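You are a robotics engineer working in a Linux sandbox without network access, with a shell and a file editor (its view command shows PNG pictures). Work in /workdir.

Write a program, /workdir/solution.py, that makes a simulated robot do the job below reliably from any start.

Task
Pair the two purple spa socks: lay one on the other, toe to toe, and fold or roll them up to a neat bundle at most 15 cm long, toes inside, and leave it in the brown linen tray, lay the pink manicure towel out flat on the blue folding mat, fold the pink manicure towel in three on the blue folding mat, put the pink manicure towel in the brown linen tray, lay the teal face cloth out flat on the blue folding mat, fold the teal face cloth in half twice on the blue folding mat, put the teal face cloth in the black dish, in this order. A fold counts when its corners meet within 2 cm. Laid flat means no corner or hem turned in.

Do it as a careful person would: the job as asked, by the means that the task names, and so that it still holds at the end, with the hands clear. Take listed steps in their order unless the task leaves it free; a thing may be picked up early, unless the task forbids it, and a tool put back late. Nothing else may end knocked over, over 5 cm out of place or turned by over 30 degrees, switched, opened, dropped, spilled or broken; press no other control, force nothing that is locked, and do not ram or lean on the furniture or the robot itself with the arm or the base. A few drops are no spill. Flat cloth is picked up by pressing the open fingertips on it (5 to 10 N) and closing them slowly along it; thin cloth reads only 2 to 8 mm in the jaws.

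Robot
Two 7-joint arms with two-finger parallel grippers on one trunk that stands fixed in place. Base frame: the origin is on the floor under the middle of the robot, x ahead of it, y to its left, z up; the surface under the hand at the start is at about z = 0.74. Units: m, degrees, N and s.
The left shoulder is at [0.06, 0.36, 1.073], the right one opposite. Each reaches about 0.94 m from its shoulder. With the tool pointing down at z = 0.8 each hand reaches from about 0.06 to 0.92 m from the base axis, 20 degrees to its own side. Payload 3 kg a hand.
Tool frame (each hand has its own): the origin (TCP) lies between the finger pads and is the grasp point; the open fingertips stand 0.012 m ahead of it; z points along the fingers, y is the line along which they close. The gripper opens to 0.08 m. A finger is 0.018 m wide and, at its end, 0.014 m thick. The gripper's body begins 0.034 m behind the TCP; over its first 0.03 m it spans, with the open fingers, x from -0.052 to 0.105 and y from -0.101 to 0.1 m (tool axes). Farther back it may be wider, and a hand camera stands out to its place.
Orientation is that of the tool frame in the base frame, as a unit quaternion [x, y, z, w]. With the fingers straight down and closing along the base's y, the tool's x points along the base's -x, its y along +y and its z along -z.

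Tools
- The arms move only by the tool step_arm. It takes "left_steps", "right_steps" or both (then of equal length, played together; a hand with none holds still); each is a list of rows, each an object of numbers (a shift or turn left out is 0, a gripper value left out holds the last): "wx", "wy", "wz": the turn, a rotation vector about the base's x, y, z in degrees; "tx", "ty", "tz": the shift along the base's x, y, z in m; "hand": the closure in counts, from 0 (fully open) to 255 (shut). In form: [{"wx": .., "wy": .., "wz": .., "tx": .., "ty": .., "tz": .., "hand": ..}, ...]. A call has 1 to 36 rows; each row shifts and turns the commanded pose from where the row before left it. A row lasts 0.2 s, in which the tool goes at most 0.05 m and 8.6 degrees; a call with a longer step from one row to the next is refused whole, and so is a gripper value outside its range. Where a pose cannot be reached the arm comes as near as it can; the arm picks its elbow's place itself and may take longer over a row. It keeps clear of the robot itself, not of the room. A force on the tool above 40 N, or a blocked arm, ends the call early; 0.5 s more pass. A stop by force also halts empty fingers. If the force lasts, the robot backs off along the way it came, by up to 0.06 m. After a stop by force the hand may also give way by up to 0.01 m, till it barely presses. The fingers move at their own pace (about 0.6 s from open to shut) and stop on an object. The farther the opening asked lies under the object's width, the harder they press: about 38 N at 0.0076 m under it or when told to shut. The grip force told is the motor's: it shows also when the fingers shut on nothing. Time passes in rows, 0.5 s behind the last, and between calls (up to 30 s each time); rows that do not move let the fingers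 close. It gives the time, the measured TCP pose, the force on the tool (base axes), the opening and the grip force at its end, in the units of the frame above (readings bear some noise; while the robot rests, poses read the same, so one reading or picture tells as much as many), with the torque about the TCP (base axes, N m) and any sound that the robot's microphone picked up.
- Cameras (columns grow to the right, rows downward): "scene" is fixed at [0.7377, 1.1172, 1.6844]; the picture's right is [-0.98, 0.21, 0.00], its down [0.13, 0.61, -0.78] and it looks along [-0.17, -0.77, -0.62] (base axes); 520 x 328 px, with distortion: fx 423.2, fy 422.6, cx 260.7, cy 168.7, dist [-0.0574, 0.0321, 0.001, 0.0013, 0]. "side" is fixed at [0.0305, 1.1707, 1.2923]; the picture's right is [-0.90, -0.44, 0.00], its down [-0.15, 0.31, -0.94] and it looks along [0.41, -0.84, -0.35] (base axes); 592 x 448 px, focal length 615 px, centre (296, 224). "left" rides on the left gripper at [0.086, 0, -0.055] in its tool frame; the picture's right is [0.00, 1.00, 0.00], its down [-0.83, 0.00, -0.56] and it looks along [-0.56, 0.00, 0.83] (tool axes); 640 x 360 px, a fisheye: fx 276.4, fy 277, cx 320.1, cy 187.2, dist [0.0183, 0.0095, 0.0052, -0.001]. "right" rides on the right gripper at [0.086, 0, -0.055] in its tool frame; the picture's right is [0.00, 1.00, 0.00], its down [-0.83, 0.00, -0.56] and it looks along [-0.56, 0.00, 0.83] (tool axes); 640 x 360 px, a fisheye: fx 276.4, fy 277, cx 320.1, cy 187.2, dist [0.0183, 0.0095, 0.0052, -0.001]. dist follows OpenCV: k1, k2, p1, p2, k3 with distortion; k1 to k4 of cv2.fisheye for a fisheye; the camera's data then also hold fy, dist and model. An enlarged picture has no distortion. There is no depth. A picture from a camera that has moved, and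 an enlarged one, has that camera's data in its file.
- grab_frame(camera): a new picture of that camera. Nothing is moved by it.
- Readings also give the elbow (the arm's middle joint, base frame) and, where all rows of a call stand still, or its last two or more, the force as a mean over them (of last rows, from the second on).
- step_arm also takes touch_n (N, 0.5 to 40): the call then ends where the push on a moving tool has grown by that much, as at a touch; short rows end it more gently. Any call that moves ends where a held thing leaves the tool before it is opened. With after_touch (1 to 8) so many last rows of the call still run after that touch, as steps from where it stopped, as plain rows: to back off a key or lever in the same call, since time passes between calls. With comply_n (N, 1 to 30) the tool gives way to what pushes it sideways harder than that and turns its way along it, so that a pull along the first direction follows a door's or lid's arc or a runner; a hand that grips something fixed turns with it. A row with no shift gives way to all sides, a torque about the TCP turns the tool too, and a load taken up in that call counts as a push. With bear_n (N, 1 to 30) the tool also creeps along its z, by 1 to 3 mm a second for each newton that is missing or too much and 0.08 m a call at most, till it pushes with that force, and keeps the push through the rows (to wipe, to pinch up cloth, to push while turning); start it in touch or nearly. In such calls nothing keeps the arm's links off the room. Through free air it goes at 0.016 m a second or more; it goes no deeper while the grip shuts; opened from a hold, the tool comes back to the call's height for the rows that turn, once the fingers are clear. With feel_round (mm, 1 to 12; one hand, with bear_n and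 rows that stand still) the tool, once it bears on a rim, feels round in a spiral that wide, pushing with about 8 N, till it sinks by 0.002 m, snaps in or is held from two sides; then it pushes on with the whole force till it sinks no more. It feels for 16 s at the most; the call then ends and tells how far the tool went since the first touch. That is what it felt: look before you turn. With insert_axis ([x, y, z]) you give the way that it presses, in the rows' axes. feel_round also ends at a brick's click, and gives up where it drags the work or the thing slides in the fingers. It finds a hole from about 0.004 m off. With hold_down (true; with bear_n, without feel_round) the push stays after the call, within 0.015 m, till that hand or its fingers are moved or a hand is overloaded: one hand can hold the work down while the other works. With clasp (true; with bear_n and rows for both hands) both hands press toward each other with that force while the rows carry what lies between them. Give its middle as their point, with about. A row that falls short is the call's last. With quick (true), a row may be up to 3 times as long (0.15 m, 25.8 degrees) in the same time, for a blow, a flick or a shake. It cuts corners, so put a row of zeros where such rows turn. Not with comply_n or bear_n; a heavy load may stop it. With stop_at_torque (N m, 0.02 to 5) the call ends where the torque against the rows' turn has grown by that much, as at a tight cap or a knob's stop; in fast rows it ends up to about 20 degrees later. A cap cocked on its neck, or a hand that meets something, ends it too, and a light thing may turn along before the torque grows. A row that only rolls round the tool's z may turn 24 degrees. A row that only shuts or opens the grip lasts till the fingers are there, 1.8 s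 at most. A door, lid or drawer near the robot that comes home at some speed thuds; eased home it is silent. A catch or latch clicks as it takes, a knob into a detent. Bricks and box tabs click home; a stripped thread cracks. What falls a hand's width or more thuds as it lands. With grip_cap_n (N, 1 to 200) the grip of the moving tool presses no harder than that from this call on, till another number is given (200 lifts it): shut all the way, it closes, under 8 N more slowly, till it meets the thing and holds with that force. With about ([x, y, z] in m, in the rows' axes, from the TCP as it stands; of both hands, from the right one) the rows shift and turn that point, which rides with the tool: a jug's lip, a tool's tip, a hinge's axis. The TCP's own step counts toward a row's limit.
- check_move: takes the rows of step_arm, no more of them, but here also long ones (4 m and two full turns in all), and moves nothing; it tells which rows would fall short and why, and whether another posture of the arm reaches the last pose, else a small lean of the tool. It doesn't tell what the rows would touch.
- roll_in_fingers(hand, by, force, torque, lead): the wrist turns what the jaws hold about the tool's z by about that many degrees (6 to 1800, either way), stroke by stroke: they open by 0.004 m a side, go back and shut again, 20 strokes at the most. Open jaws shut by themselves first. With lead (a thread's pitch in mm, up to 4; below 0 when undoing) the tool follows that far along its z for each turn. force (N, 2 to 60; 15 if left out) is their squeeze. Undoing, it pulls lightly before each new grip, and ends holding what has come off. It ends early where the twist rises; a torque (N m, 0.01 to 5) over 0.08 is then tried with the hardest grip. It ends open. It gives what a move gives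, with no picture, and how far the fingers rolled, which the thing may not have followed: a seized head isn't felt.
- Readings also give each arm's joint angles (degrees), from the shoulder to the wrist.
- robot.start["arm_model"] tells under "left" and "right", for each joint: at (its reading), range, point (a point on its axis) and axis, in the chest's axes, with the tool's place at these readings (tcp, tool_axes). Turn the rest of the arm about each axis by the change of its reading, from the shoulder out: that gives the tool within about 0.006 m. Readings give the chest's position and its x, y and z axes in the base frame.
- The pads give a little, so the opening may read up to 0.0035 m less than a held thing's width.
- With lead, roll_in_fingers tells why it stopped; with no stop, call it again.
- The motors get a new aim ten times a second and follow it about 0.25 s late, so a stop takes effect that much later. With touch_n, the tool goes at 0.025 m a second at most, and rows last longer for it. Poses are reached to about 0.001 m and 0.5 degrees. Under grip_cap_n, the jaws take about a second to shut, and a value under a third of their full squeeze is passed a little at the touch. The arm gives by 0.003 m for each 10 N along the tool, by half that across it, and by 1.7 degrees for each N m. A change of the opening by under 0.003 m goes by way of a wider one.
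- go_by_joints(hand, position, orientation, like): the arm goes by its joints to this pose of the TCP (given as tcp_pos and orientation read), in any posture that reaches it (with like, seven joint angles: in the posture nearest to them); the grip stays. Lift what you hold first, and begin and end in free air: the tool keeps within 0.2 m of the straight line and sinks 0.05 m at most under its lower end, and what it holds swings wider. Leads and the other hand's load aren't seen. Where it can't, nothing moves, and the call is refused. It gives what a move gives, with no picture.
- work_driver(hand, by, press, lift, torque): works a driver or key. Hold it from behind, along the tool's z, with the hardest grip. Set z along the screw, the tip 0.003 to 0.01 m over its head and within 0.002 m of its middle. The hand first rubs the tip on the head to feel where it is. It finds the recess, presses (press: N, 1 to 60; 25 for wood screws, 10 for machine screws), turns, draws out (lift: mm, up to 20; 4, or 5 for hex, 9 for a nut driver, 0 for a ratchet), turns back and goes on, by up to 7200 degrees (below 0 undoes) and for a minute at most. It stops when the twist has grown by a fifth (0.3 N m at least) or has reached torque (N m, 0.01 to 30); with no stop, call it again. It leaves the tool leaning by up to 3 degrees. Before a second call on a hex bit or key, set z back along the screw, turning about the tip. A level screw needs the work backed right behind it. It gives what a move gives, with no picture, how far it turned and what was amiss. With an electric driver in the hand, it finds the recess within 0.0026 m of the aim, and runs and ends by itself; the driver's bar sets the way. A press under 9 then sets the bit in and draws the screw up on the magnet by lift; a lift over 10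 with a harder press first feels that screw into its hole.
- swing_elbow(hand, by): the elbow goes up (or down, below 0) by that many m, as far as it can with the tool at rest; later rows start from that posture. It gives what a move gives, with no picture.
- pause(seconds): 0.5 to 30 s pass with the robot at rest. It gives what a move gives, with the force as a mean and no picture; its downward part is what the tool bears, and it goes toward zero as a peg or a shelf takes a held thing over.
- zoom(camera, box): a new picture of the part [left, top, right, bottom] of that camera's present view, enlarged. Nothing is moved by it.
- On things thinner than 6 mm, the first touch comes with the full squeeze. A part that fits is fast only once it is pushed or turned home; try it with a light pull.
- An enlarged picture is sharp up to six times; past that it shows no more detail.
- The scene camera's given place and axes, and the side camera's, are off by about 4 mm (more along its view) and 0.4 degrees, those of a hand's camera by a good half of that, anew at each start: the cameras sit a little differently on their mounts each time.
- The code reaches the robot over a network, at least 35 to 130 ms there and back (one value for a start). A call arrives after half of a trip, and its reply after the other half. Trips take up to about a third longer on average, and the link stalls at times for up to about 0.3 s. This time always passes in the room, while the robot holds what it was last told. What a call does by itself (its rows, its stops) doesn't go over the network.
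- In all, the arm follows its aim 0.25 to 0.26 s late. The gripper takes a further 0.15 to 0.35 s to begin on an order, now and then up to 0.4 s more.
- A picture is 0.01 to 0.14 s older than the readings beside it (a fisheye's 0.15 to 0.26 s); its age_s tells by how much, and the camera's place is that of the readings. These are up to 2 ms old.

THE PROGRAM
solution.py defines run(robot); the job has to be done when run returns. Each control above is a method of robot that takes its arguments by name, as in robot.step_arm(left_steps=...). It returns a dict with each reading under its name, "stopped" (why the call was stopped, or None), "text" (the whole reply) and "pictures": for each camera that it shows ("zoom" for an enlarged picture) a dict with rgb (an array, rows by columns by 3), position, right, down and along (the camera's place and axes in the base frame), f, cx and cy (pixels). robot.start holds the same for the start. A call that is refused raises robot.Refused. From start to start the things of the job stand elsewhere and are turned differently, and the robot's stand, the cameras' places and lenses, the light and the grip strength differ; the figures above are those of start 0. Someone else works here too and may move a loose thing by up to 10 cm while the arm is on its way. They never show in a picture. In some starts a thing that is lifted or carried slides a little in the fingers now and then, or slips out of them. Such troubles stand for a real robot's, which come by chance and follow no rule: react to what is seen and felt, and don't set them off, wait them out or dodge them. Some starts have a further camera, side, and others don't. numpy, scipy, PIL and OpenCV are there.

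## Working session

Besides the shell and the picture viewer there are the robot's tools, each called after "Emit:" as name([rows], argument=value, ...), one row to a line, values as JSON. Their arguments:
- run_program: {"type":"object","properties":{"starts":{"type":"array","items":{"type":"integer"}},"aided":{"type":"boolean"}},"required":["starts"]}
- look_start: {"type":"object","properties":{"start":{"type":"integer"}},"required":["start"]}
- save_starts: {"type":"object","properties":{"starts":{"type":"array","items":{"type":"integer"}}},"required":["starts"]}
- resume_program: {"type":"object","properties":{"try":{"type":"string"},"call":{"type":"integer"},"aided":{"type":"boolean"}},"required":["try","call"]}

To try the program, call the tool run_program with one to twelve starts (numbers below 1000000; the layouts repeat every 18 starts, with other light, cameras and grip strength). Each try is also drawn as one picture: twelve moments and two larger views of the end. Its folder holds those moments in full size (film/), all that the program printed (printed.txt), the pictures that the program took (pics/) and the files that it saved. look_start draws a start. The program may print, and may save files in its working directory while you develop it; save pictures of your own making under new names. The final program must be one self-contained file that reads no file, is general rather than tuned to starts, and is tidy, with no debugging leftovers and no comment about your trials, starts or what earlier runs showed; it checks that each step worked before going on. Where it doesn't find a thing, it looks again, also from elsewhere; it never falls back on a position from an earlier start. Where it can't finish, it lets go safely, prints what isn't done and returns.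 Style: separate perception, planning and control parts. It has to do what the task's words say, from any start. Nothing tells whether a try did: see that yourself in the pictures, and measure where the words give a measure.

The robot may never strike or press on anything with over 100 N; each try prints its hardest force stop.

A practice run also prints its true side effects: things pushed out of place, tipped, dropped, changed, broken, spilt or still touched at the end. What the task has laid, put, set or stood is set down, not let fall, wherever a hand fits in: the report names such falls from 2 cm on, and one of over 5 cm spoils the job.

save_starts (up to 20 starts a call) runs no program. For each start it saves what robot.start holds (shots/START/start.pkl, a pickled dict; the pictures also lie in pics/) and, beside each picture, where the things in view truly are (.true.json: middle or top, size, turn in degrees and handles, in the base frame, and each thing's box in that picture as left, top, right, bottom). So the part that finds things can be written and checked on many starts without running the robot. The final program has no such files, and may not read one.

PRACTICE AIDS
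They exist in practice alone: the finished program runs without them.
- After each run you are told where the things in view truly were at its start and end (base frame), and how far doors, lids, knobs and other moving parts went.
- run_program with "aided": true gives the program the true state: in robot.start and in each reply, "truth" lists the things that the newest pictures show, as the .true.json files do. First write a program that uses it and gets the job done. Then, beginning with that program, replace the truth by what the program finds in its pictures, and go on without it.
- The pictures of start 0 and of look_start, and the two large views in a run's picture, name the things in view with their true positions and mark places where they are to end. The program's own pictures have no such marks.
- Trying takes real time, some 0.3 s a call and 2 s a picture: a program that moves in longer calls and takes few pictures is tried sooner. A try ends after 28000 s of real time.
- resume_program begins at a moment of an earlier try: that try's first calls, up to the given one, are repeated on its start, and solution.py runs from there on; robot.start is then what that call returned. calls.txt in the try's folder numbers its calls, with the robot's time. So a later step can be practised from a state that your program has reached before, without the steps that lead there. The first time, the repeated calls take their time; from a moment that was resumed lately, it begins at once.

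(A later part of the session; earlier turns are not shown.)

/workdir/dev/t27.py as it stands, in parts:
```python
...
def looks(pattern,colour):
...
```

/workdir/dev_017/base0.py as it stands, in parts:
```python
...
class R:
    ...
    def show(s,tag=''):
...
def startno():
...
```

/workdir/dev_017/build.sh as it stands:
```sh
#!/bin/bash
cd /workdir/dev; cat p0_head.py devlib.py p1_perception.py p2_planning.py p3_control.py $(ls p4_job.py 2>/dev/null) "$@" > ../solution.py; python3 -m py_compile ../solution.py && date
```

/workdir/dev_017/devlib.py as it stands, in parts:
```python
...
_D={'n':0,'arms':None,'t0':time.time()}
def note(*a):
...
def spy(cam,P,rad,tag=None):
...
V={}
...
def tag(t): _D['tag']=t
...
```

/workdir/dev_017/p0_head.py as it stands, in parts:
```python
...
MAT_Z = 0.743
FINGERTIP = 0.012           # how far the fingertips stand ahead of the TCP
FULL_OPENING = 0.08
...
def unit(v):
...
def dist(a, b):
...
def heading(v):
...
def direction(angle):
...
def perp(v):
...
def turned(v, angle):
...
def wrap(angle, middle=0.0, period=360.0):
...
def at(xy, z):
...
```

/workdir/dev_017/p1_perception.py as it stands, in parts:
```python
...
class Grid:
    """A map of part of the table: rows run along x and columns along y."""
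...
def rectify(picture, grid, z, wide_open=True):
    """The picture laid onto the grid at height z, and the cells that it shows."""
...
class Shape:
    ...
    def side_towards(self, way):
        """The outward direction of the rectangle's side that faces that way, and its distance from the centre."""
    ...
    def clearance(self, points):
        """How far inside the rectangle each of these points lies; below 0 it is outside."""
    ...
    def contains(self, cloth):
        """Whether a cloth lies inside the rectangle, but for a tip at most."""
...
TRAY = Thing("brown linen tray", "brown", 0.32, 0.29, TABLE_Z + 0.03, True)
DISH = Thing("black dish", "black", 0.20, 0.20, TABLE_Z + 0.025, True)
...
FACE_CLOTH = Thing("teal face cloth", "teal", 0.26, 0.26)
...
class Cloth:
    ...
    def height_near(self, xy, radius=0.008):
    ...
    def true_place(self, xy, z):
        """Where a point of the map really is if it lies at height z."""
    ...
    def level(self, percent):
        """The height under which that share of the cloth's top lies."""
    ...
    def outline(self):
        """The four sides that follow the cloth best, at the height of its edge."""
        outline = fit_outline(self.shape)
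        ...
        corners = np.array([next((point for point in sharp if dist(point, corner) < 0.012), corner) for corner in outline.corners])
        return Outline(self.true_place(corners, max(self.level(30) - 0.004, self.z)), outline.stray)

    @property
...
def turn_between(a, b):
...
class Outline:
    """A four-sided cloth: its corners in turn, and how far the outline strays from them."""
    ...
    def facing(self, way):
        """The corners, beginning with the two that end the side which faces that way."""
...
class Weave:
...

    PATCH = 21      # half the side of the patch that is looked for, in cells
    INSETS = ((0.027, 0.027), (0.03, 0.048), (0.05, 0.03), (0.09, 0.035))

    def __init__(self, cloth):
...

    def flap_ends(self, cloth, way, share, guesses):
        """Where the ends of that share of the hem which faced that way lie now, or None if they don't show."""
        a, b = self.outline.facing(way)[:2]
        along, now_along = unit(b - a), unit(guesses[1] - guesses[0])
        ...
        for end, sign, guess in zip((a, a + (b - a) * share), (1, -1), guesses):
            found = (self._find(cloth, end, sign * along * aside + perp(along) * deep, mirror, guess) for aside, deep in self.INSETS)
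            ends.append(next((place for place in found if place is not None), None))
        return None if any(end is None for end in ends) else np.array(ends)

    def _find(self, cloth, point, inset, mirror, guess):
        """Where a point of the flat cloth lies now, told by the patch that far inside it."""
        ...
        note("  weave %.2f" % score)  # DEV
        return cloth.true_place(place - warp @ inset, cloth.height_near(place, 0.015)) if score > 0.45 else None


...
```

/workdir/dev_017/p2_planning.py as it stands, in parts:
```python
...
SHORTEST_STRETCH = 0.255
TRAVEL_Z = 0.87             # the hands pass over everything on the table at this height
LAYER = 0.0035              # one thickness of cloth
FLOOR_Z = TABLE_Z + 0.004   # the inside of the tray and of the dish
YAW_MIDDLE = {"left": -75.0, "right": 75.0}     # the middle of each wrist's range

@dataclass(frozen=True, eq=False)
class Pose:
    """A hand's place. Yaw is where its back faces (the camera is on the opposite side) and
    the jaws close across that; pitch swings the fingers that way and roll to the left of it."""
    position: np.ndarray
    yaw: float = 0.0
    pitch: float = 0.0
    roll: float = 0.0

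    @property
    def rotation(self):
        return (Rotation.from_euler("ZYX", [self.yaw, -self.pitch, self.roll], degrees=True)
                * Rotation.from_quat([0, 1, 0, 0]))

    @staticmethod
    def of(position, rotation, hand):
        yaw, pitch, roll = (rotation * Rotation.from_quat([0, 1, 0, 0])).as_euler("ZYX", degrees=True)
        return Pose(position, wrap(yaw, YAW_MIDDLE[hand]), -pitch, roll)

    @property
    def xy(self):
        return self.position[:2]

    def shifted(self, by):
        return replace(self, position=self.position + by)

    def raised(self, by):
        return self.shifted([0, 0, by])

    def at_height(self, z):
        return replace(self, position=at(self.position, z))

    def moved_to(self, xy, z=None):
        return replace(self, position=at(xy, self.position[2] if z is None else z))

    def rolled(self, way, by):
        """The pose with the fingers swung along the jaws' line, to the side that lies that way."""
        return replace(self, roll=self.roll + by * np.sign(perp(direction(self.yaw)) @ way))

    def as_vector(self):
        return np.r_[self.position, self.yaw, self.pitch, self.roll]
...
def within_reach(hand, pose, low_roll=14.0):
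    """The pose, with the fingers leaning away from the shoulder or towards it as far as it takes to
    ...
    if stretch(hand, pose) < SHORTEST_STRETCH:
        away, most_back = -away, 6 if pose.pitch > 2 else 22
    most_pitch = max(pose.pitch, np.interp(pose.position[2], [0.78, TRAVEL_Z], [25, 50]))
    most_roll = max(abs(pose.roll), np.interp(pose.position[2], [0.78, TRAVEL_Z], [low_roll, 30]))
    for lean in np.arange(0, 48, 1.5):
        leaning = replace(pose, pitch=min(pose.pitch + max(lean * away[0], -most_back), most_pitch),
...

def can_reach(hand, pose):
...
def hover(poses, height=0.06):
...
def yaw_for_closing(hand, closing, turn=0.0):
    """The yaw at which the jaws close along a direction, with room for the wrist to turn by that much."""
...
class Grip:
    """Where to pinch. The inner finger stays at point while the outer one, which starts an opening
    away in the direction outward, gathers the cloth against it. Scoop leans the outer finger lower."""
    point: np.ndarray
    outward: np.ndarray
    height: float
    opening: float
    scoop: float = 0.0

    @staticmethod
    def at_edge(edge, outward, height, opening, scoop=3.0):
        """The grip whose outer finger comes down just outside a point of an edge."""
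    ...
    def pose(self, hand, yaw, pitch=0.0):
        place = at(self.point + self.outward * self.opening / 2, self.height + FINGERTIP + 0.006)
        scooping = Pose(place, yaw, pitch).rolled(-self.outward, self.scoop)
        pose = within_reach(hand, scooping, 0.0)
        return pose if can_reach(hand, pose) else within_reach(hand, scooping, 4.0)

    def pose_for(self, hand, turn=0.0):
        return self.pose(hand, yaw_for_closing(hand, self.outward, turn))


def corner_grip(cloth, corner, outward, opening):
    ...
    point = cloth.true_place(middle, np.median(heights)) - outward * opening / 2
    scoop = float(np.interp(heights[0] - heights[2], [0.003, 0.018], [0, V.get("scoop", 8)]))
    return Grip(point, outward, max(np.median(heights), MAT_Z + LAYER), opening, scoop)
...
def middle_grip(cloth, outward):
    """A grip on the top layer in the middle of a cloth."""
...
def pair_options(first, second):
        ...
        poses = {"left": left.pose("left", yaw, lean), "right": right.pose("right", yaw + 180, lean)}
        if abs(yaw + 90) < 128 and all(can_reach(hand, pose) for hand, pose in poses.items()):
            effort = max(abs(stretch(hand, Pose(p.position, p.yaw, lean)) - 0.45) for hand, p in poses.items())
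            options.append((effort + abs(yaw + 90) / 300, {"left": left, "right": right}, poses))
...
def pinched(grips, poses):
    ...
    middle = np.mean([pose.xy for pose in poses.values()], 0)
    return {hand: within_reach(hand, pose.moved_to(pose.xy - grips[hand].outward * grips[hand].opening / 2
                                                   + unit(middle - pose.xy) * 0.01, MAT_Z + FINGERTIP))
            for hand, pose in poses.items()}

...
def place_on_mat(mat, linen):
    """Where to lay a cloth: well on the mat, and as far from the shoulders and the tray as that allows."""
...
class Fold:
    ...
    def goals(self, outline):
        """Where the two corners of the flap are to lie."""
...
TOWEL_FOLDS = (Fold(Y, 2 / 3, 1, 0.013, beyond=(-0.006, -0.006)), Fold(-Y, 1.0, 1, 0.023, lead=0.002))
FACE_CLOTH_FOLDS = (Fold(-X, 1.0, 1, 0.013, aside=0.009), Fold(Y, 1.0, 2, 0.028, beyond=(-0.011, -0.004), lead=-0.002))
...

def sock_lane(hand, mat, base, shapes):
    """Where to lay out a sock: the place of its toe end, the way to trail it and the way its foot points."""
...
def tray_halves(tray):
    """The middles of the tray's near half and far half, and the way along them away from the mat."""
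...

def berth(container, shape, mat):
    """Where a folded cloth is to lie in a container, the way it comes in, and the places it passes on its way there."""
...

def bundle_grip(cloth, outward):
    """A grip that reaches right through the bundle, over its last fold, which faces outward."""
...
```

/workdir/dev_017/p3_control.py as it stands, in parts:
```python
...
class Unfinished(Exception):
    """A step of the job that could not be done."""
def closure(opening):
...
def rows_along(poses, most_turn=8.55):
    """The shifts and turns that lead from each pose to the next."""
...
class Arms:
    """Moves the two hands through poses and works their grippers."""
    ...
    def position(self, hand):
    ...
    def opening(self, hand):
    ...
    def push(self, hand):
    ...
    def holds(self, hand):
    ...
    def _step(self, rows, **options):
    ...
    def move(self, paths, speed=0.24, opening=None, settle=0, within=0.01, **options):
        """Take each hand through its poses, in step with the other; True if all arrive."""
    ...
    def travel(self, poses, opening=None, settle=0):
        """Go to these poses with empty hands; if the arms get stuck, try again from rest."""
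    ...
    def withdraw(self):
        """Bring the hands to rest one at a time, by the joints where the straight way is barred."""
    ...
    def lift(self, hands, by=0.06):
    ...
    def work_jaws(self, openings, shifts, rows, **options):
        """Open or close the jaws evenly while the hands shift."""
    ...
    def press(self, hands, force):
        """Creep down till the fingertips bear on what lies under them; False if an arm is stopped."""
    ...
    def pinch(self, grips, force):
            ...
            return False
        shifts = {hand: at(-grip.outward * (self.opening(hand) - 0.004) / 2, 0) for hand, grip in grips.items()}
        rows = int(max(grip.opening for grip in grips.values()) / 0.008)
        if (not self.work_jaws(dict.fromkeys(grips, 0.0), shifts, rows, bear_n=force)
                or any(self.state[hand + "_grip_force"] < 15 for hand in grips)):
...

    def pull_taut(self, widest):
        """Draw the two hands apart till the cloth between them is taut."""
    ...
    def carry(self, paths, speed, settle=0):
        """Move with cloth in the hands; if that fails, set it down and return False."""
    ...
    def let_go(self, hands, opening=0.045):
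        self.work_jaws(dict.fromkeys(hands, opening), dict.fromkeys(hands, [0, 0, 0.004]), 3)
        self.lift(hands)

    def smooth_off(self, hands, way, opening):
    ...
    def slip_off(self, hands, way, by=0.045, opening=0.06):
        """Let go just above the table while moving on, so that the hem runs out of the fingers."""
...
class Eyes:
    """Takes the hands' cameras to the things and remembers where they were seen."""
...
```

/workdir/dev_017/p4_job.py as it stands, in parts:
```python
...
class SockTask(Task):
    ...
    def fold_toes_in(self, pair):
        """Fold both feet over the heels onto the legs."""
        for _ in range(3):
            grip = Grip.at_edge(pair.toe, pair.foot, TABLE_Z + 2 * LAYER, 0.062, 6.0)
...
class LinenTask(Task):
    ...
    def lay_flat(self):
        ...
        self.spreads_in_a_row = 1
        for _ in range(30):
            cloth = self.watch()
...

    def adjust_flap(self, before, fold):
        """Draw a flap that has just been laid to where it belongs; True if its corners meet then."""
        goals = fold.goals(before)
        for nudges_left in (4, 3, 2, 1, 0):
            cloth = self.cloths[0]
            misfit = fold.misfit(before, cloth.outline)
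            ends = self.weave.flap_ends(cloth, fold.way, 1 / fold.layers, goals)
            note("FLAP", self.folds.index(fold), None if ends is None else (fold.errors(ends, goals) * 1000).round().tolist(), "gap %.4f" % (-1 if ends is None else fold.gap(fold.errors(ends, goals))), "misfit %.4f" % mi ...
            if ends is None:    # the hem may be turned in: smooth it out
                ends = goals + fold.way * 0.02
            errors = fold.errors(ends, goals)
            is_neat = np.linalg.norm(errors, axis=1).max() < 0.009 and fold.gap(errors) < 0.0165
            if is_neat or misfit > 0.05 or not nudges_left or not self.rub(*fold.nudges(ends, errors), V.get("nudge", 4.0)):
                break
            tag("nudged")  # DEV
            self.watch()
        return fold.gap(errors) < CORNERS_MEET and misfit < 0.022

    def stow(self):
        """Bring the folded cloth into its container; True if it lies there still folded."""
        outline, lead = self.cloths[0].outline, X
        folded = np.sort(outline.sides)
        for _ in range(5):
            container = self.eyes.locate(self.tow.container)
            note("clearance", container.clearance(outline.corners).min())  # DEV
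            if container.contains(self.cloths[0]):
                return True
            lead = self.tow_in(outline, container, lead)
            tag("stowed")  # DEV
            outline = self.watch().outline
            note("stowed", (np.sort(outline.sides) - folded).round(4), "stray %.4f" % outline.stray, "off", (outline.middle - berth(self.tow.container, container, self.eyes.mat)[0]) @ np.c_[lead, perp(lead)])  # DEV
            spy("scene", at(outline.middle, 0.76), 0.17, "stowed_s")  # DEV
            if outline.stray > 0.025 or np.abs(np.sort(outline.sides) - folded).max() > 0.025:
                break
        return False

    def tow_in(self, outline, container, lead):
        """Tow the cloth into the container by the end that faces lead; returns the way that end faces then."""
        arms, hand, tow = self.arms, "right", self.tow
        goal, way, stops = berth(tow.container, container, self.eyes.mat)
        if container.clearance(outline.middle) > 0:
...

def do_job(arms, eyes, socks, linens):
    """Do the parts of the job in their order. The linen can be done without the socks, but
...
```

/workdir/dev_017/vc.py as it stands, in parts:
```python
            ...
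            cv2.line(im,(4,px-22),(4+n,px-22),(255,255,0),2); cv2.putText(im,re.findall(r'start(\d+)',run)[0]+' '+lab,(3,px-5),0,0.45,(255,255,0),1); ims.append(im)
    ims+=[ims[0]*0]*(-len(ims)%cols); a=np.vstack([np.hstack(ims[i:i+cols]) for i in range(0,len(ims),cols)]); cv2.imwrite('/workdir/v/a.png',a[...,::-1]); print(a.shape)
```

```bash
cd /workdir/dev; cat > t30.py <<'E'
# which inset finds the flap's corners
from t27 import *
from vc import crisp
colour=sys.argv[2]; folds=dict(pink=TOWEL_FOLDS,teal=FACE_CLOTH_FOLDS)[colour]
sc=[]; S.note=lambda t,*a: sc.append(float(t.split()[-1])) if 'weave' in t else None
ims=[]; allsc=[]
for run,lab,k,w,before,c in looks(sys.argv[1],colour):
    if 'stowed' in lab or k>1: continue
    f=folds[k]; goals=f.goals(before); sc.clear(); e=w.flap_ends(c,f.way,1/f.layers,goals)
    parts=[];cur=[]
    for s in sc:
        cur.append(s)
        if s>0.45 or len(cur)==4: parts.append(cur);cur=[]
    for i,p in enumerate(parts[:2//f.layers]):
        allsc.append(p[0])
        if p[0]<0.56:
            q=goals[i] if e is None else e[i]; g=S.Grid(q,0.05,0.1/200); im=crisp(S.rectify(c.p[0],g,c.level(50))[0]).copy()
            cv2.circle(im,(100,100),3,(255,0,0),1); cv2.putText(im,'%s %s f%d e%d'%(run[2:],lab[:4],k,i),(2,12),0,0.42,(255,255,0),1); cv2.putText(im,str(p),(2,195),0,0.42,(255,255,0),1); ims.append(im)
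print(len(allsc),np.percentile(allsc,[2,5,10,20,50]),len(ims))
ims=ims[:54]; ims+=[ims[0]*0]*(-len(ims)%9); cv2.imwrite('/workdir/v/a.png',np.vstack([np.hstack(ims[i:i+9]) for i in range(0,len(ims),9)])[...,::-1])
E
time python3 t30.py '017_*' teal
```

```text
147 [0.432 0.563 0.656 0.72  0.79 ] 7
real	1m11.128s
user	1m6.866s
sys	0m2.664s
```

View /workdir/v/a.png

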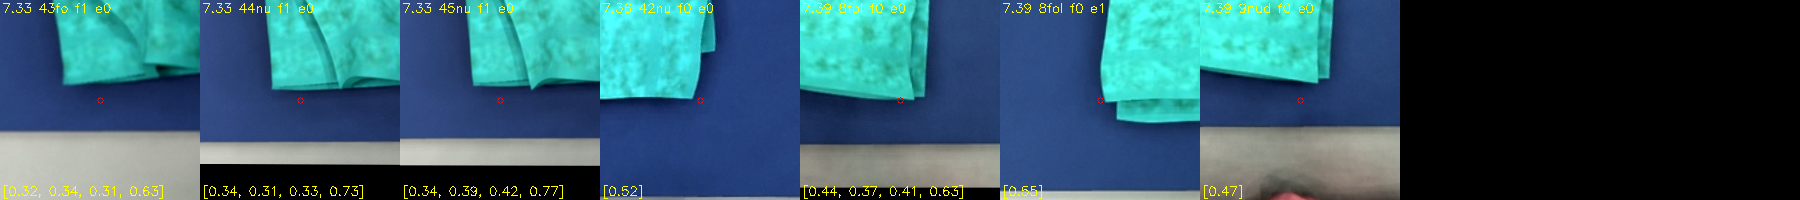

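```bash
cd /workdir/dev; ls ../runs | cut -c1-3 | uniq -c | tail -6; time python3 t30.py '017_*,015_*' pink
```

```text
     12 011
     12 013
     12 014
     12 015
     12 016
     12 017
96 [0.559  0.6475 0.69   0.71   0.785 ] 2
real	0m36.097s
user	0m34.536s
sys	0m1.348s
```

View /workdir/v/a.png

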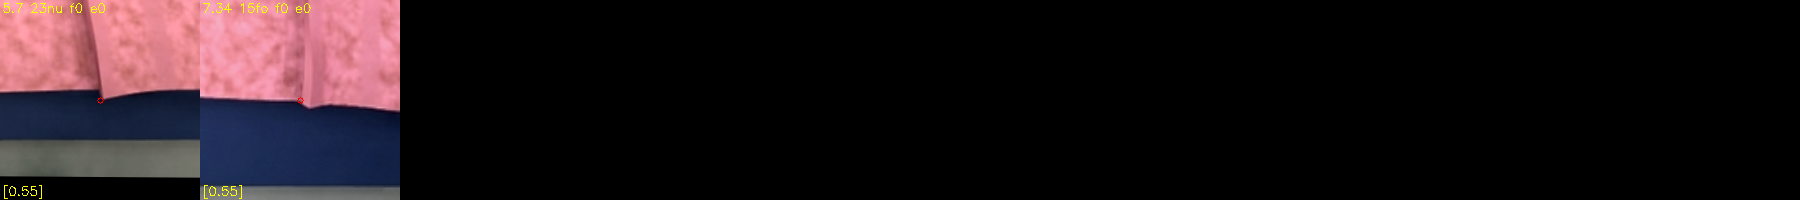

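```bash
cd /workdir/dev; cat > /tmp/ed1.py <<'E'
import re
def sub(f,a,b,n=1):
    s=open(f).read(); assert s.count(a)>=1,(f,a[:60]); assert n!=1 or s.count(a)==1,(f,a[:60],s.count(a)); open(f,'w').write(s.replace(a,b))
P1,P2,P3,P4='p1_perception.py','p2_planning.py','p3_control.py','p4_job.py'
# ---- perception
sub(P1,'''        """The four sides that follow the cloth best, at the height of its edge."""''',
'''        """The four sides that follow the cloth best. A side that faces the camera shows its lowest layer,
        any other its highest.\"\"\"''')
sub(P1,'''        return Outline(self.true_place(corners, max(self.level(30) - 0.004, self.z)), outline.stray)
''','''        top = self.true_place(corners, max(self.level(30) - 0.003, self.z))
        inward = np.array([perp(unit(side)) for side in np.roll(corners, -1, 0) - corners])
        for normals in (inward, np.roll(inward, 1, 0)):
            top += normals * np.maximum(((corners - top) * normals).sum(1, keepdims=True), 0)
        return Outline(top, outline.stray)
''')
sub(P1,'''    INSETS = ((0.027, 0.027), (0.03, 0.048), (0.05, 0.03), (0.09, 0.035))
''','''    INSETS = ((0.027, 0.027), (0.03, 0.048), (0.05, 0.03))
''')
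sub(P1,'''        """Where the ends of that share of the hem which faced that way lie now, or None if they don't show."""''',
'''        """Where the ends of that share of the hem which faced that way lie now, or None if they don't show.
        At a corner only the nearest patch counts, so that one which is turned in is not taken for lying flat.\"\"\"''')
sub(P1,'''            found = (self._find(cloth, end, sign * along * aside + perp(along) * deep, mirror, guess) for aside, deep in self.INSETS)
''','''            insets = self.INSETS if sign < 0 and share < 1 else self.INSETS[:1]
            found = (self._find(cloth, end, sign * along * aside + perp(along) * deep, mirror, guess) for aside, deep in insets)
''')
sub(P1,'if score > 0.45 else None','if score > 0.43 else None')
# ---- planning
sub(P2,'''        away, most_back = -away, 6 if pose.pitch > 2 else 22
''','''        away, most_back = -away, 6 if pose.pitch > 2 else 22
        if not low_roll:
            away[0] = np.copysign(max(abs(away[0]), 0.5), away[0])
''')
sub(P2,'''    away in the direction outward, gathers the cloth against it. Scoop leans the outer finger lower."""
    point: np.ndarray
    outward: np.ndarray
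    height: float
    opening: float
    scoop: float = 0.0
''','''    away in the direction outward, gathers the cloth against it; in an even grip they meet half way.
    Scoop leans the outer finger lower."""
    point: np.ndarray
    outward: np.ndarray
    height: float
    opening: float
    scoop: float = 0.0
    even: bool = False
    dig: float = 0.0  # DEV

    @property
    def held(self):
        """Where the cloth is held once the jaws are shut."""
        return self.point + self.outward * self.opening / 2 * self.even
''')
sub(P2,'''        scooping = Pose(place, yaw, pitch).rolled(-self.outward, self.scoop)
        pose = within_reach(hand, scooping, 0.0)
        return pose if can_reach(hand, pose) else within_reach(hand, scooping, 4.0)

    def pose_for(self, hand, turn=0.0):
        return self.pose(hand, yaw_for_closing(hand, self.outward, turn))
''','''        poses = [within_reach(hand, Pose(place, yaw, pitch).rolled(-self.outward, scoop), 0.0)
                 for scoop in (self.scoop, 0.0, 4.0, -4.0)]
        return next((pose for pose in poses if can_reach(hand, pose)), poses[0])

    def pose_for(self, hand, turn=0.0):
        if self.even:
            return self.pose(hand, wrap(heading(self.outward) + 90, YAW_MIDDLE[hand] - turn / 2))
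        return self.pose(hand, yaw_for_closing(hand, self.outward, turn))
''')
sub(P2,'''[0, V.get("scoop", 8)]''','[0, 8]')
sub(P2,'''        if abs(yaw + 90) < 128 and all(can_reach(hand, pose) for hand, pose in poses.items()):
''','''        is_roomy = abs(yaw + 90) < 128 and dist(left.point, right.point) > NARROWEST_SPAN
        if is_roomy and all(can_reach(hand, pose) for hand, pose in poses.items()):
''')
sub(P2,'''TRAVEL_Z = 0.87 ''','''NARROWEST_SPAN = 0.165      # between the two hands
TRAVEL_Z = 0.87 ''')
sub(P2,'''    return {hand: within_reach(hand, pose.moved_to(pose.xy - grips[hand].outward * grips[hand].opening / 2
                                                   + unit(middle - pose.xy) * 0.01, MAT_Z + FINGERTIP))
''','''    return {hand: within_reach(hand, pose.moved_to(grips[hand].held + unit(middle - pose.xy) * 0.01, MAT_Z + FINGERTIP))
''')
s=open(P2).read(); i=s.index('@dataclass(frozen=True, eq=False)\nclass Fold'); j=s.index('def sock_lane')
s=s[:i]+'''@dataclass(frozen=True, eq=False)
class Fold:
    """The side that faces way is laid over that share of the cloth."""
    way: np.ndarray
    share: float
    layers: int             # how many the flap has; a flap of one layer takes both hands
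    top: float              # how far over the mat the fingertips let go of it
    beyond: tuple = (0, 0)  # where its two corners are to lie, from the exact places: further on,
    aside: float = 0.0      # and to the left of the way
    lead: float = 0.0       # how much further the hands go, as the flap falls back a little
    spread: tuple = (0, 0)  # how far apart the layers' corners lie even then, along the way and aside

    def goals(self, outline):
        """Where the two corners of the flap are to lie."""
        a, b, c, d = outline.facing(self.way)
        exact = np.array([a + (d - a) * self.share, b + (c - b) * self.share])
        return exact + np.outer(self.beyond, unit(c + d - a - b)) + unit(b - a) * self.aside

    def errors(self, ends, goals, outline):
        """How far each corner of the flap lies from its goal: further on, and aside. Lower layers that show
        beyond the flap count rather than the goal, since the whole cloth may have slid. Aside the flap is
        taken as a whole; of a double one, only the first end has corners of the cloth."""
        aside = unit(goals[1] - goals[0])
        errors = (ends - goals) @ np.c_[perp(aside), aside]
        if self.share == 1:
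            inside = (outline.facing(self.way)[[3, 2]] - ends) @ perp(aside)
            errors[:, 0] = np.where(inside > 0.006, -inside - self.beyond, errors[:, 0])
        errors[:, 1] = errors[:, 1].mean() if self.layers == 1 else errors[0, 1]
        return errors

    def gap(self, errors):
        """How far apart corners that should meet may be with these errors."""
        return np.linalg.norm(np.abs(errors) + self.spread, axis=1).max()

    def mendable(self, errors):
        """The part of the errors that drawing the flap undoes. Pushed back, or drawn aside
        if it is double, it would take the layers under it along."""
        return np.c_[np.minimum(errors[:, 0], 0), errors[:, 1] * (self.layers == 1)]

    def lanes(self, ends, inset):
        """The points between two ends at which the hands work."""
        step = unit(ends[1] - ends[0]) * inset
        return [ends[0] + step, ends[1] - step] if self.layers == 1 else [ends.mean(0)]

    def moves(self, outline):
        """Each grip, with the place to which its point goes."""
        corners = outline.facing(self.way)
        outward, moves = unit(corners[:2].sum(0) - corners[2:].sum(0)), {}
        for edge, goal in zip(self.lanes(corners[:2], 0.016), self.lanes(self.goals(outline), 0.016)):
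            grip = Grip.at_edge(edge, outward, MAT_Z + LAYER + 0.0115 * (self.layers - 1), 0.045, 3.0 * self.layers)
            moves[grip] = goal + outward * (dist(edge, grip.point) - self.lead)
        return moves

    def nudges(self, ends, errors):
        """Where to press on a flap whose corners lie at ends and how to draw it to undo these errors, and by
        how much a hand that does so alone has to turn."""
        aside = unit(ends[1] - ends[0])
        grips = [Grip(lane - perp(aside) * 0.02, -perp(aside), MAT_Z + 0.6 * self.top, 0.05) for lane in self.lanes(ends, 0.025)]
        pulls = -errors * [1.1, 1.25] @ np.array([perp(aside), aside])
        if len(grips) == 1:
            return {grips[0]: pulls.mean(0)}, heading([dist(*ends), errors[0, 0] - errors[1, 0]])
        return dict(zip(grips, pulls)), 0.0

    def sides_after(self, outline):
        """The lengths that the outline's sides should have after the fold, beginning with the fold line."""
        return Outline(outline.facing(self.way), 0).sides * np.array([1, 1 - self.share / 2] * 2)

    def misfit(self, before, after):
        """How far the outline after the fold is from what it should be."""
        return max(np.abs(Outline(after.facing(self.way), 0).sides - self.sides_after(before)).max(), after.stray)


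# The inner layer of a double fold takes the shorter way round and comes out ahead of the outer one,
# so the face cloth's first flap is laid a little aside and its second one a little short.
TOWEL_FOLDS = (Fold(Y, 2 / 3, 1, 0.013, beyond=(-0.006, -0.006), spread=(0.004, 0)), Fold(-Y, 1.0, 1, 0.023, lead=0.002))
FACE_CLOTH_FOLDS = (Fold(-X, 1.0, 1, 0.013, beyond=(-0.004, -0.004), aside=0.009, spread=(0.002, 0.008)),
                    Fold(Y, 1.0, 2, 0.028, beyond=(-0.007, -0.003), lead=-0.003, spread=(0.007, 0.001)))


@dataclass(frozen=True, eq=False)
class Tow:
    """How a folded cloth is towed into its container by one raised end. That is an open end, where the
    layers can slide back to where they were; gripping a folded edge would roll it."""
    container: Thing
    lead: np.ndarray    # the way that end faces on the mat
    scoop: float
    height: float       # of the fingertips over the mat on the way
    last_height: float  # and over the container's floor when they let go
    length: float       # how far behind the hand the cloth bears on the table
    beyond: float       # how much further the hand goes, as the cloth falls back
    corner: float = 0.0
    dig: float = 0.0

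    def grip(self, outline, lead):
        """The grip on the end that faces lead, and the way it really faces."""
        if self.corner:
            tip = max(outline.corners, key=lambda corner: corner @ lead)
            ahead = unit(tip - outline.middle)
            point = tip - ahead * self.corner - perp(ahead) * FULL_OPENING / 2
            return Grip(point, perp(ahead), MAT_Z + 0.012, FULL_OPENING, even=True), ahead
        a, b, c, d = outline.facing(lead)
        ahead = unit(a + b - c - d)
        return replace(Grip.at_edge((a + b) / 2, ahead, MAT_Z + 0.022, 0.06, self.scoop), dig=self.dig), ahead

    def berth(self, shape, mat):
        """Where the cloth is to lie in the container, the way it comes in, and the places it passes on its way there."""
        if self.container is TRAY:
            _, goal, way = tray_halves(shape)
            return goal, way, [goal - way * 0.16 + X * 0.02]
        if self.corner:
            way = turned(shape.side_towards(direction(-74 - 45))[0], 45)
        else:
            way = shape.side_towards(direction(-65))[0]
        gate = shape.centre - way * (0.125 if self.corner else 0.115)
        past_tray = np.maximum(gate + [-0.015, 0.10], mat.centre + [0.19, -0.11])
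        return shape.centre, way, [past_tray, gate]

    def approach(self, hand, start, outward, stops):
        """Poses that raise the end and tow it through some places, the hand turning as the cloth does."""
        first = start.moved_to(start.xy - outward * self.height / 3.5, MAT_Z + FINGERTIP + self.height)
        tail, poses = first.xy - outward * self.length, [first]
        for before, after in zip([first.xy] + stops, stops):
            for place in np.linspace(before, after, int(dist(before, after) / 0.04) + 2)[1:]:
                tail = place + unit(tail - place) * self.length
                poses.append(Pose(at(place, first.position[2]), first.yaw + turn_between(outward, place - tail)))
        return [within_reach(hand, pose, 6.0) for pose in poses]

    def landing(self, hand, end, way, yaw):
        """Poses that bring the held end in that way and lower it at end."""
        last = Pose(at(end + way * self.beyond, FLOOR_Z + FINGERTIP + self.last_height), yaw)
        lead_in = 0.03 if self.corner else 0.05
        return [within_reach(hand, pose, 6.0) for pose in (last.moved_to(last.xy - way * lead_in, MAT_Z + FINGERTIP + self.height), last)]


TOWEL_TOW = Tow(TRAY, X, 3.0, 0.075, 0.034, 0.14, 0.008)
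FACE_CLOTH_TOW = Tow(DISH, X, 8.0, 0.06, 0.026, 0.08, 0.013)


'''+s[j:]
i=s.index('def berth(container'); j=s.index('def bundle_grip'); s=s[:i]+s[j:]
open(P2,'w').write(s)
# ---- control
sub(P3,'''        shifts = {hand: at(-grip.outward * (self.opening(hand) - 0.004) / 2, 0) for hand, grip in grips.items()}
        rows = int(max(grip.opening for grip in grips.values()) / 0.008)
''','''        shifts = {hand: at(-grip.outward * (not grip.even) * (self.opening(hand) - 0.004) / 2, 0) for hand, grip in grips.items()}
        rows = int(max(grip.opening for grip in grips.values()) / 0.008)
        if any(grip.dig for grip in grips.values()): return self.dig(*next(iter(grips.items())), force)  # DEV
''')
sub(P3,'''    def pull_taut(self''','''    def dig(self, hand, grip, force):
        """Pinch a stack of cloth at its edge, leaning over as the jaws close so that the outer fingertip stays on the mat."""
        start, first = self.pose(hand), self.opening(hand)
        inner = -np.sign(start.rotation.apply([0, 1, 0]) @ at(grip.outward, 0))
        pivot = start.position + start.rotation.apply([0, inner * first / 2, FINGERTIP])
        widths, poses = np.linspace(first, 0.012, 11)[1:], [start]
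        for width in widths:
            pose = start.rolled(-grip.outward, max(0, min(20, np.degrees(np.arcsin(min(1, grip.dig / (width + 0.014))))) - abs(start.roll)))
            poses.append(replace(pose, position=pivot - pose.rotation.apply([0, inner * width / 2, FINGERTIP])))
        rows = [dict(row, hand=closure(width)) for row, width in zip(rows_along(poses), widths)]
        note("dig from", self.position(hand), self.push(hand))  # DEV
        self._step({hand: rows + [{"hand": 255}]}, bear_n=force)
        if self.state[hand + "_grip_force"] < 15:
            self._step({hand: [{"hand": closure(0.0)}] * 2})
        note("pinch", self.position(hand), poses[-1].position, self.opening(hand), self.state[hand + "_grip_force"], self.push(hand))  # DEV
        return self.holds(hand)

    def pull_taut(self''')
sub(P3,'''        self.work_jaws(dict.fromkeys(hands, opening), dict.fromkeys(hands, [0, 0, 0.004]), 3)
        self.lift(hands)
''','''        if not self.work_jaws(dict.fromkeys(hands, opening), dict.fromkeys(hands, [0, 0, 0.004]), 3):
            self._step({hand: [{"hand": closure(opening)}] for hand in hands})
        self.lift(hands)
''')
s=open(P3).read(); s=re.sub(r'        if V.get\("spy"\).*\n','',s); open(P3,'w').write(s)
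# ---- job
sub(P4,'''        """Fold both feet over the heels onto the legs."""
        for _ in range(3):''','''        """Fold both feet over the heels onto the legs."""
        for _ in range(4):''')
sub(P4,'for _ in range(30):','for _ in range(40):')
s=open(P4).read(); i=s.index('    def adjust_flap'); j=s.index('def do_job')
s=s[:i]+'''    def adjust_flap(self, before, fold):
        """Draw a flap that has just been laid to where it belongs; True if its corners meet then."""
        goals = fold.goals(before)
        for nudges_left in (3, 2, 1, 0):
            cloth = self.cloths[0]
            misfit = fold.misfit(before, cloth.outline)
            ends = self.weave.flap_ends(cloth, fold.way, 1 / fold.layers, goals)
            note("FLAP", self.folds.index(fold), None if ends is None else (fold.errors(ends, goals, cloth.outline) * 1000).round().tolist(), "gap %.4f" % (-1 if ends is None else fold.gap(fold.errors(ends, goals, cloth.outline))), "misfit %.4f" % misfit, (Outline(cloth.outline.facing(fold.way), 0).sides - fold.sides_after(before)).round(4), "stray %.4f top %.4f %.4f" % (cloth.outline.stray, cloth.level(50), cloth.level(97)), None if ends is None else ((ends - goals) @ -fold.way * 1000).round())  # DEV
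            if ends is None:    # the hem may be turned in: smooth it out
                ends = goals + fold.way * 0.02
            errors = fold.errors(ends, goals, cloth.outline)
            mendable = fold.mendable(errors)
            is_worth_it = np.linalg.norm(mendable, axis=1).max() > 0.007 and fold.gap(errors - mendable) < CORNERS_MEET
            if not is_worth_it or misfit > 0.05 or not nudges_left or not self.rub(*fold.nudges(ends, mendable), 4.0):
                break
            tag("nudged")  # DEV
            self.watch()
        return fold.gap(errors) < CORNERS_MEET and misfit < 0.022

    def stow(self):
        """Bring the folded cloth into its container; True if it lies there still folded."""
        folded, turn = self.cloths[0].outline, 0.0
        for _ in range(5):
            container = self.eyes.locate(self.tow.container)
            note("clearance", container.clearance(self.cloths[0].outline.corners).min())  # DEV
            if container.contains(self.cloths[0]):
                return True
            turn += self.tow_in(container, turned(self.tow.lead, turn))
            tag("stowed")  # DEV
            self.watch()
            spy("scene", at(self.cloths[0].outline.middle, 0.76), 0.17, "stowed_s")  # DEV
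            if V.get("after"): return V["after"](self, folded, turn, container)  # DEV
            if not self.is_still_folded(folded, turn):
                break
        return False

    def is_still_folded(self, folded, turn):
        """Whether the cloth, turned by that much, has kept its outline, and its last flap its place."""
        cloth, fold = self.cloths[0], self.folds[-1]
        now, then = Outline(cloth.outline.facing(turned(fold.way, turn)), 0), Outline(folded.facing(fold.way), 0)
        ends = self.weave.flap_ends(cloth, fold.way, 1 / fold.layers, now.corners[[3, 2]])
        note("STOWED turn %d" % turn, ((now.sides - then.sides) * 1000).round(), "stray %.4f" % cloth.outline.stray, None if ends is None else ((ends - now.corners[[3, 2]]) @ np.c_[turned(-fold.way, turn), perp(turned(fold.way, turn))] * 1000).round().tolist(), "top %.4f %.4f" % (cloth.level(50), cloth.level(97)))  # DEV
        return (ends is not None and np.linalg.norm(ends - now.corners[[3, 2]], axis=1).max() < CORNERS_MEET
                and max(np.abs(now.sides - then.sides).max(), cloth.outline.stray) < 0.018)

    def tow_in(self, container, lead):
        """Tow the cloth into the container by the end that faces lead; returns by how much it was turned."""
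        arms, hand, tow, outline = self.arms, "right", self.tow, self.cloths[0].outline
        goal, way, stops = tow.berth(container, self.eyes.mat)
        if container.clearance(outline.middle) > 0:
            lead = way = way if (goal - outline.middle) @ way > -0.01 else -way
            stops = []
        grip, ahead = tow.grip(outline, lead)
        turn = turn_between(ahead, way)
        if not self.take_one(hand, grip, turn, force=V.get("towforce", 7.0), thinnest=0.007):
            return 0.0
        start = arms.pose(hand)
        self.eyes.expect(self.thing, [outline.middle, goal], 0.17)
        if V.get("after"): spy("side", arms.position(hand), 0.1, "pinched")  # DEV
        if arms.carry({hand: tow.approach(hand, start, ahead, stops)}, 0.1, settle=1):
            spy("scene", arms.position(hand) - [0, -0.05, 0.04], 0.2, "carried")  # DEV
            if stops:
                goal = goal + self.container_shift(hand, tow.container, container)
            self.eyes.expect(self.thing, [goal], self.thing.length / 2 - 0.01)
            if arms.carry({hand: tow.landing(hand, goal + way * dist(grip.held, outline.middle), way, start.yaw + turn)}, 0.1):
                _D["rel"] = arms.pose(hand); note("release", arms.position(hand), arms.push(hand), arms.opening(hand))  # DEV
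                if tow.corner:
                    arms.let_go([hand], 0.06)
                else:
                    arms.slip_off([hand], way, 0.012, 0.05)
        return arms.pose(hand).yaw - start.yaw


'''+s[j:]
open(P4,'w').write(s)
E
python3 /tmp/ed1.py
cat > r15.py <<'E'


_w=Task.watch
def _watch(self):
    if self.arms.state['clock']>V.get('cap',900) or time.time()-_D['t0']>V.get('wall',7000): raise Unfinished('time cap')
    return _w(self)
Task.watch=_watch
def after(t,folded,turn,container):
    arms=t.arms; o=t.cloths[0].outline; goal,way,_=t.tow.berth(container,t.eyes.mat)
    note('VERDICT',V['mode'],t.is_still_folded(folded,turn),'in',container.contains(t.cloths[0]),'clear %.4f'%container.clearance(o.corners).min(),'off',(o.middle-goal)@np.c_[way,perp(way)],'way %d'%heading(way),'skew %d'%wrap(heading(o.corners[1]-o.corners[0])-heading(container.axis),0,90))
    if 'rel' not in _D: return t.stow()
    rel=_D.pop('rel')
    if t.tow.corner and container.contains(t.cloths[0]):
        p=within_reach('right',Pose(at(rel.xy-way*0.008,max(t.cloths[0].height_near(rel.xy-way*0.008),0.76)+FINGERTIP+0.008),rel.yaw),0.0)
        if arms.travel(hover({'right':p}),opening={'right':0.004},settle=1) and arms.move({'right':p}) and arms.press(['right'],3.0):
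            note('pat',arms.position('right'),arms.push('right'))
            arms.work_jaws({'right':0.035},{'right':np.zeros(3)},5,bear_n=3.0); note('patted',arms.position('right'),arms.push('right'))
        arms.lift(['right']); tag('stowedpat'); t.watch(); note('VERDICT2',V['mode'],t.is_still_folded(folded,turn))
    return True
def face_trial(robot,k):
    arms=Arms(robot); eyes=Eyes(robot,arms); eyes.find_mat()
    V.update(cap=1400,after=after)
    for cycle in range(6):
        mode='ABC'[(k+cycle)%3]; sub=(k//3+cycle//3)%2
        folds=tuple(replace(f,way=-f.way) for f in FACE_CLOTH_FOLDS) if mode=='A' else FACE_CLOTH_FOLDS
        tow=Tow(DISH,X,8.0,0.06,0.028,0.08,0.013,dig=(0.0115,0.014)[sub]) if mode=='C' else Tow(DISH,direction(-45),0.0,0.055,0.008,0.10,0.008,corner=(0.033,0.042)[sub])
        V.update(mode=mode+str(sub),towforce=9.0 if mode=='C' else 7.0)
        t=LinenTask(arms,eyes,FACE_CLOTH,folds,tow)
        note('CYCLE',cycle,V['mode']); t.perform(); note('RESULT done')
        if arms.state['clock']>1020: break
        t.unfurl(middle_grip(t.cloths[0],direction(60*k)),place_on_mat(eyes.mat,FACE_CLOTH),2.5)
    arms.withdraw()
def run(robot):
    try: face_trial(robot,startno()%12)
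    except Exception: note(traceback.format_exc())
    note('END')
E
./build.sh r15.py; grep -n "V.get\|V\[" p[1-4]*.py | cut -c1-120
```

```text
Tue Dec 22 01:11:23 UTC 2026
p4_job.py:407:            if V.get("after"): return V["after"](self, folded, turn, container)  # DEV
p4_job.py:430:        if not self.take_one(hand, grip, turn, force=V.get("towforce", 7.0), thinnest=0.007):
p4_job.py:434:        if V.get("after"): spy("side", arms.position(hand), 0.1, "pinched")  # DEV
```

```bash
cd /workdir/dev; (for s in 0 1 2; do NOADJ=1 timeout 280 python3 mock.py $s 017_start31 2>&1 | grep -v "weave\|  <\|flat?\|pic \|TRUE\|dump" | head -40 | cut -c1-200 | grep -A14 "CYCLE 0\|Traceback" | grep -v "laying\|pinch {" ; NOADJ=1 timeout 100 grep -h "VERDICT\|STOWED\|release\|dig\|Error\|pat" /tmp/mock_start$s/log.txt | head -8; done) 2>&1 | tail -70
```

```text
[4|0s] CYCLE 0 A0
[52|2s] no option [array([0.4611, 0.1138]), array([ 0.5653, -0.0001])]
[102|3s] off place [0.0006 0.0035] 0.021937231438403898
[138|4s] clearance -0.3361211365318031
[154|4s] release [ 0.8128 -0.4319  0.764 ] 0 0.009
[161|5s] STOWED turn -26 [-15. -10.   4.   8.] stray 0.0150 None top 0.7740 0.7829
[161|5s] VERDICT A0 False in False clear -0.0329 off [0.0613 0.0292] way -74 skew 15
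[154|4s] release [ 0.8128 -0.4319  0.764 ] 0 0.009
[161|5s] STOWED turn -26 [-15. -10.   4.   8.] stray 0.0150 None top 0.7740 0.7829
[161|5s] VERDICT A0 False in False clear -0.0329 off [0.0613 0.0292] way -74 skew 15
[590|16s] release [ 0.8129 -0.432   0.764 ] 0 0.009
[597|17s] STOWED turn -27 [-8. -2. 12. -5.] stray 0.0034 None top 0.7660 0.7775
[597|17s] VERDICT B0 False in False clear -0.0562 off [0.0741 0.0229] way -74 skew 18
[771|21s] dig from [ 0.6012 -0.0746  0.783 ] 9.0
[781|21s] release [ 0.814  -0.3792  0.784 ] 0 0.009
[4|0s] CYCLE 0 B0
[52|2s] no option [array([0.4611, 0.1138]), array([ 0.5653, -0.0001])]
[101|3s] off place [-0.0504  0.0035] -0.029062768561483127
[107|3s] rub {'left': (array([0.4032, 0.0968, 0.7645]), 3.0, array([-0.0504,  0.0016])), 'right': (array([ 0.3952, -0.0981,  0.7645]), 3.0, array([-0.0504,  0.0016]))} 0.0
[109|3s] rubbed {'left': (array([0.3528, 0.0984, 0.7645]), [0, 0, 3.0]), 'right': (array([ 0.3448, -0.0965,  0.7645]), [0, 0, 3.0])}
[203|5s] no option [array([ 0.4793, -0.0384]), array([0.4756, 0.1198])]
[4|0s] CYCLE 0 C0
[53|2s] no option [array([0.4611, 0.1138]), array([ 0.5653, -0.0001])]
[102|3s] off place [-0.0024  0.0035] 0.018937231438408975
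[136|4s] clearance -0.2475064711513177
[142|4s] dig from [ 0.596  -0.0782  0.783 ] 9.0
[144|4s] pinch [ 0.5744 -0.078   0.7845] [ 0.5744 -0.078   0.7818] 0.009 30 9.0
[152|4s] release [ 0.8145 -0.3769  0.784 ] 0 0.009
[160|5s] STOWED turn -89 [ -2.  -6.  17. -21.] stray 0.0150 [[-18.0, -4.0], [12.0, -20.0]] top 0.7740 0.7829
[142|4s] dig from [ 0.596  -0.0782  0.783 ] 9.0
[152|4s] release [ 0.8145 -0.3769  0.784 ] 0 0.009
[160|5s] STOWED turn -89 [ -2.  -6.  17. -21.] stray 0.0150 [[-18.0, -4.0], [12.0, -20.0]] top 0.7740 0.7829
[160|5s] VERDICT C0 False in False clear -0.0349 off [0.0647 0.0254] way -90 skew -14
[590|13s] release [ 0.8609 -0.4019  0.764 ] 0 0.009
[597|13s] STOWED turn 2 [12. -5. -8. -2.] stray 0.0034 None top 0.7660 0.7775
[597|13s] VERDICT A0 False in False clear -0.0551 off [ 0.0717 -0.0396] way -45 skew -10
[779|16s] release [ 0.8622 -0.4032  0.764 ] 0 0.009
```

```bash
cd /workdir/dev; python3 t21.py '017_start3[0-3]' teal
```

```text
30 36stowed before T [122. 124.] O [134. 128.] gap [12.  5.] side [ 2. -3.]
            after T [100. 132.] O [122. 119.] gap [ 22. -13.] side [  3. -49.]
30 54stowed before T [123. 123.] O [126. 130.] gap [3. 7.] side [ 5. -3.]
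            after T [118. 116.] O [131. 118.] gap [12.  2.] side [-4. -8.]
31 9stowed before T [123. 128.] O [134. 136.] gap [11.  8.] side [ 2. -0.]
            after T [ 91. 135.] O [109. 130.] gap [18. -5.] side [  2. -23.]
31 30stowed before T [129. 127.] O [134. 132.] gap [4. 5.] side [ 2. -1.]
            after T [123. 117.] O [138. 115.] gap [15. -1.] side [-1. -1.]
31 42stowed before T [123. 124.] O [134. 126.] gap [11.  2.] side [-2. -3.]
            after T [121. 115.] O [139. 115.] gap [18.  0.] side [-3. -2.]
31 52stowed before T [128. 126.] O [136. 131.] gap [9. 4.] side [-1. -4.]
            after T [122. 125.] O [138. 124.] gap [16. -1.] side [-7. -5.]
32 33stowed before T [126. 132.] O [128. 133.] gap [2. 0.] side [ 0. -2.]
            after T [126. 125.] O [137. 121.] gap [11. -4.] side [-1. -5.]
33 13stowed before T [118. 122.] O [137. 123.] gap [18.  1.] side [ 5. -0.]
            after T [126. 115.] O [155.  99.] gap [ 29. -16.] side [  7. -24.]
33 33stowed before T [123. 125.] O [134. 127.] gap [11.  2.] side [12.  5.]
            after T [117. 123.] O [132. 125.] gap [15.  2.] side [8. 6.]
33 47stowed before None
            after T [101. 136.] O [127. 128.] gap [26. -7.] side [  4. -63.]
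33 61stowed before T [122. 129.] O [138. 129.] gap [16.  0.] side [  8. -11.]
            after T [111. 134.] O [131. 118.] gap [ 20. -16.] side [  3. -23.]
```

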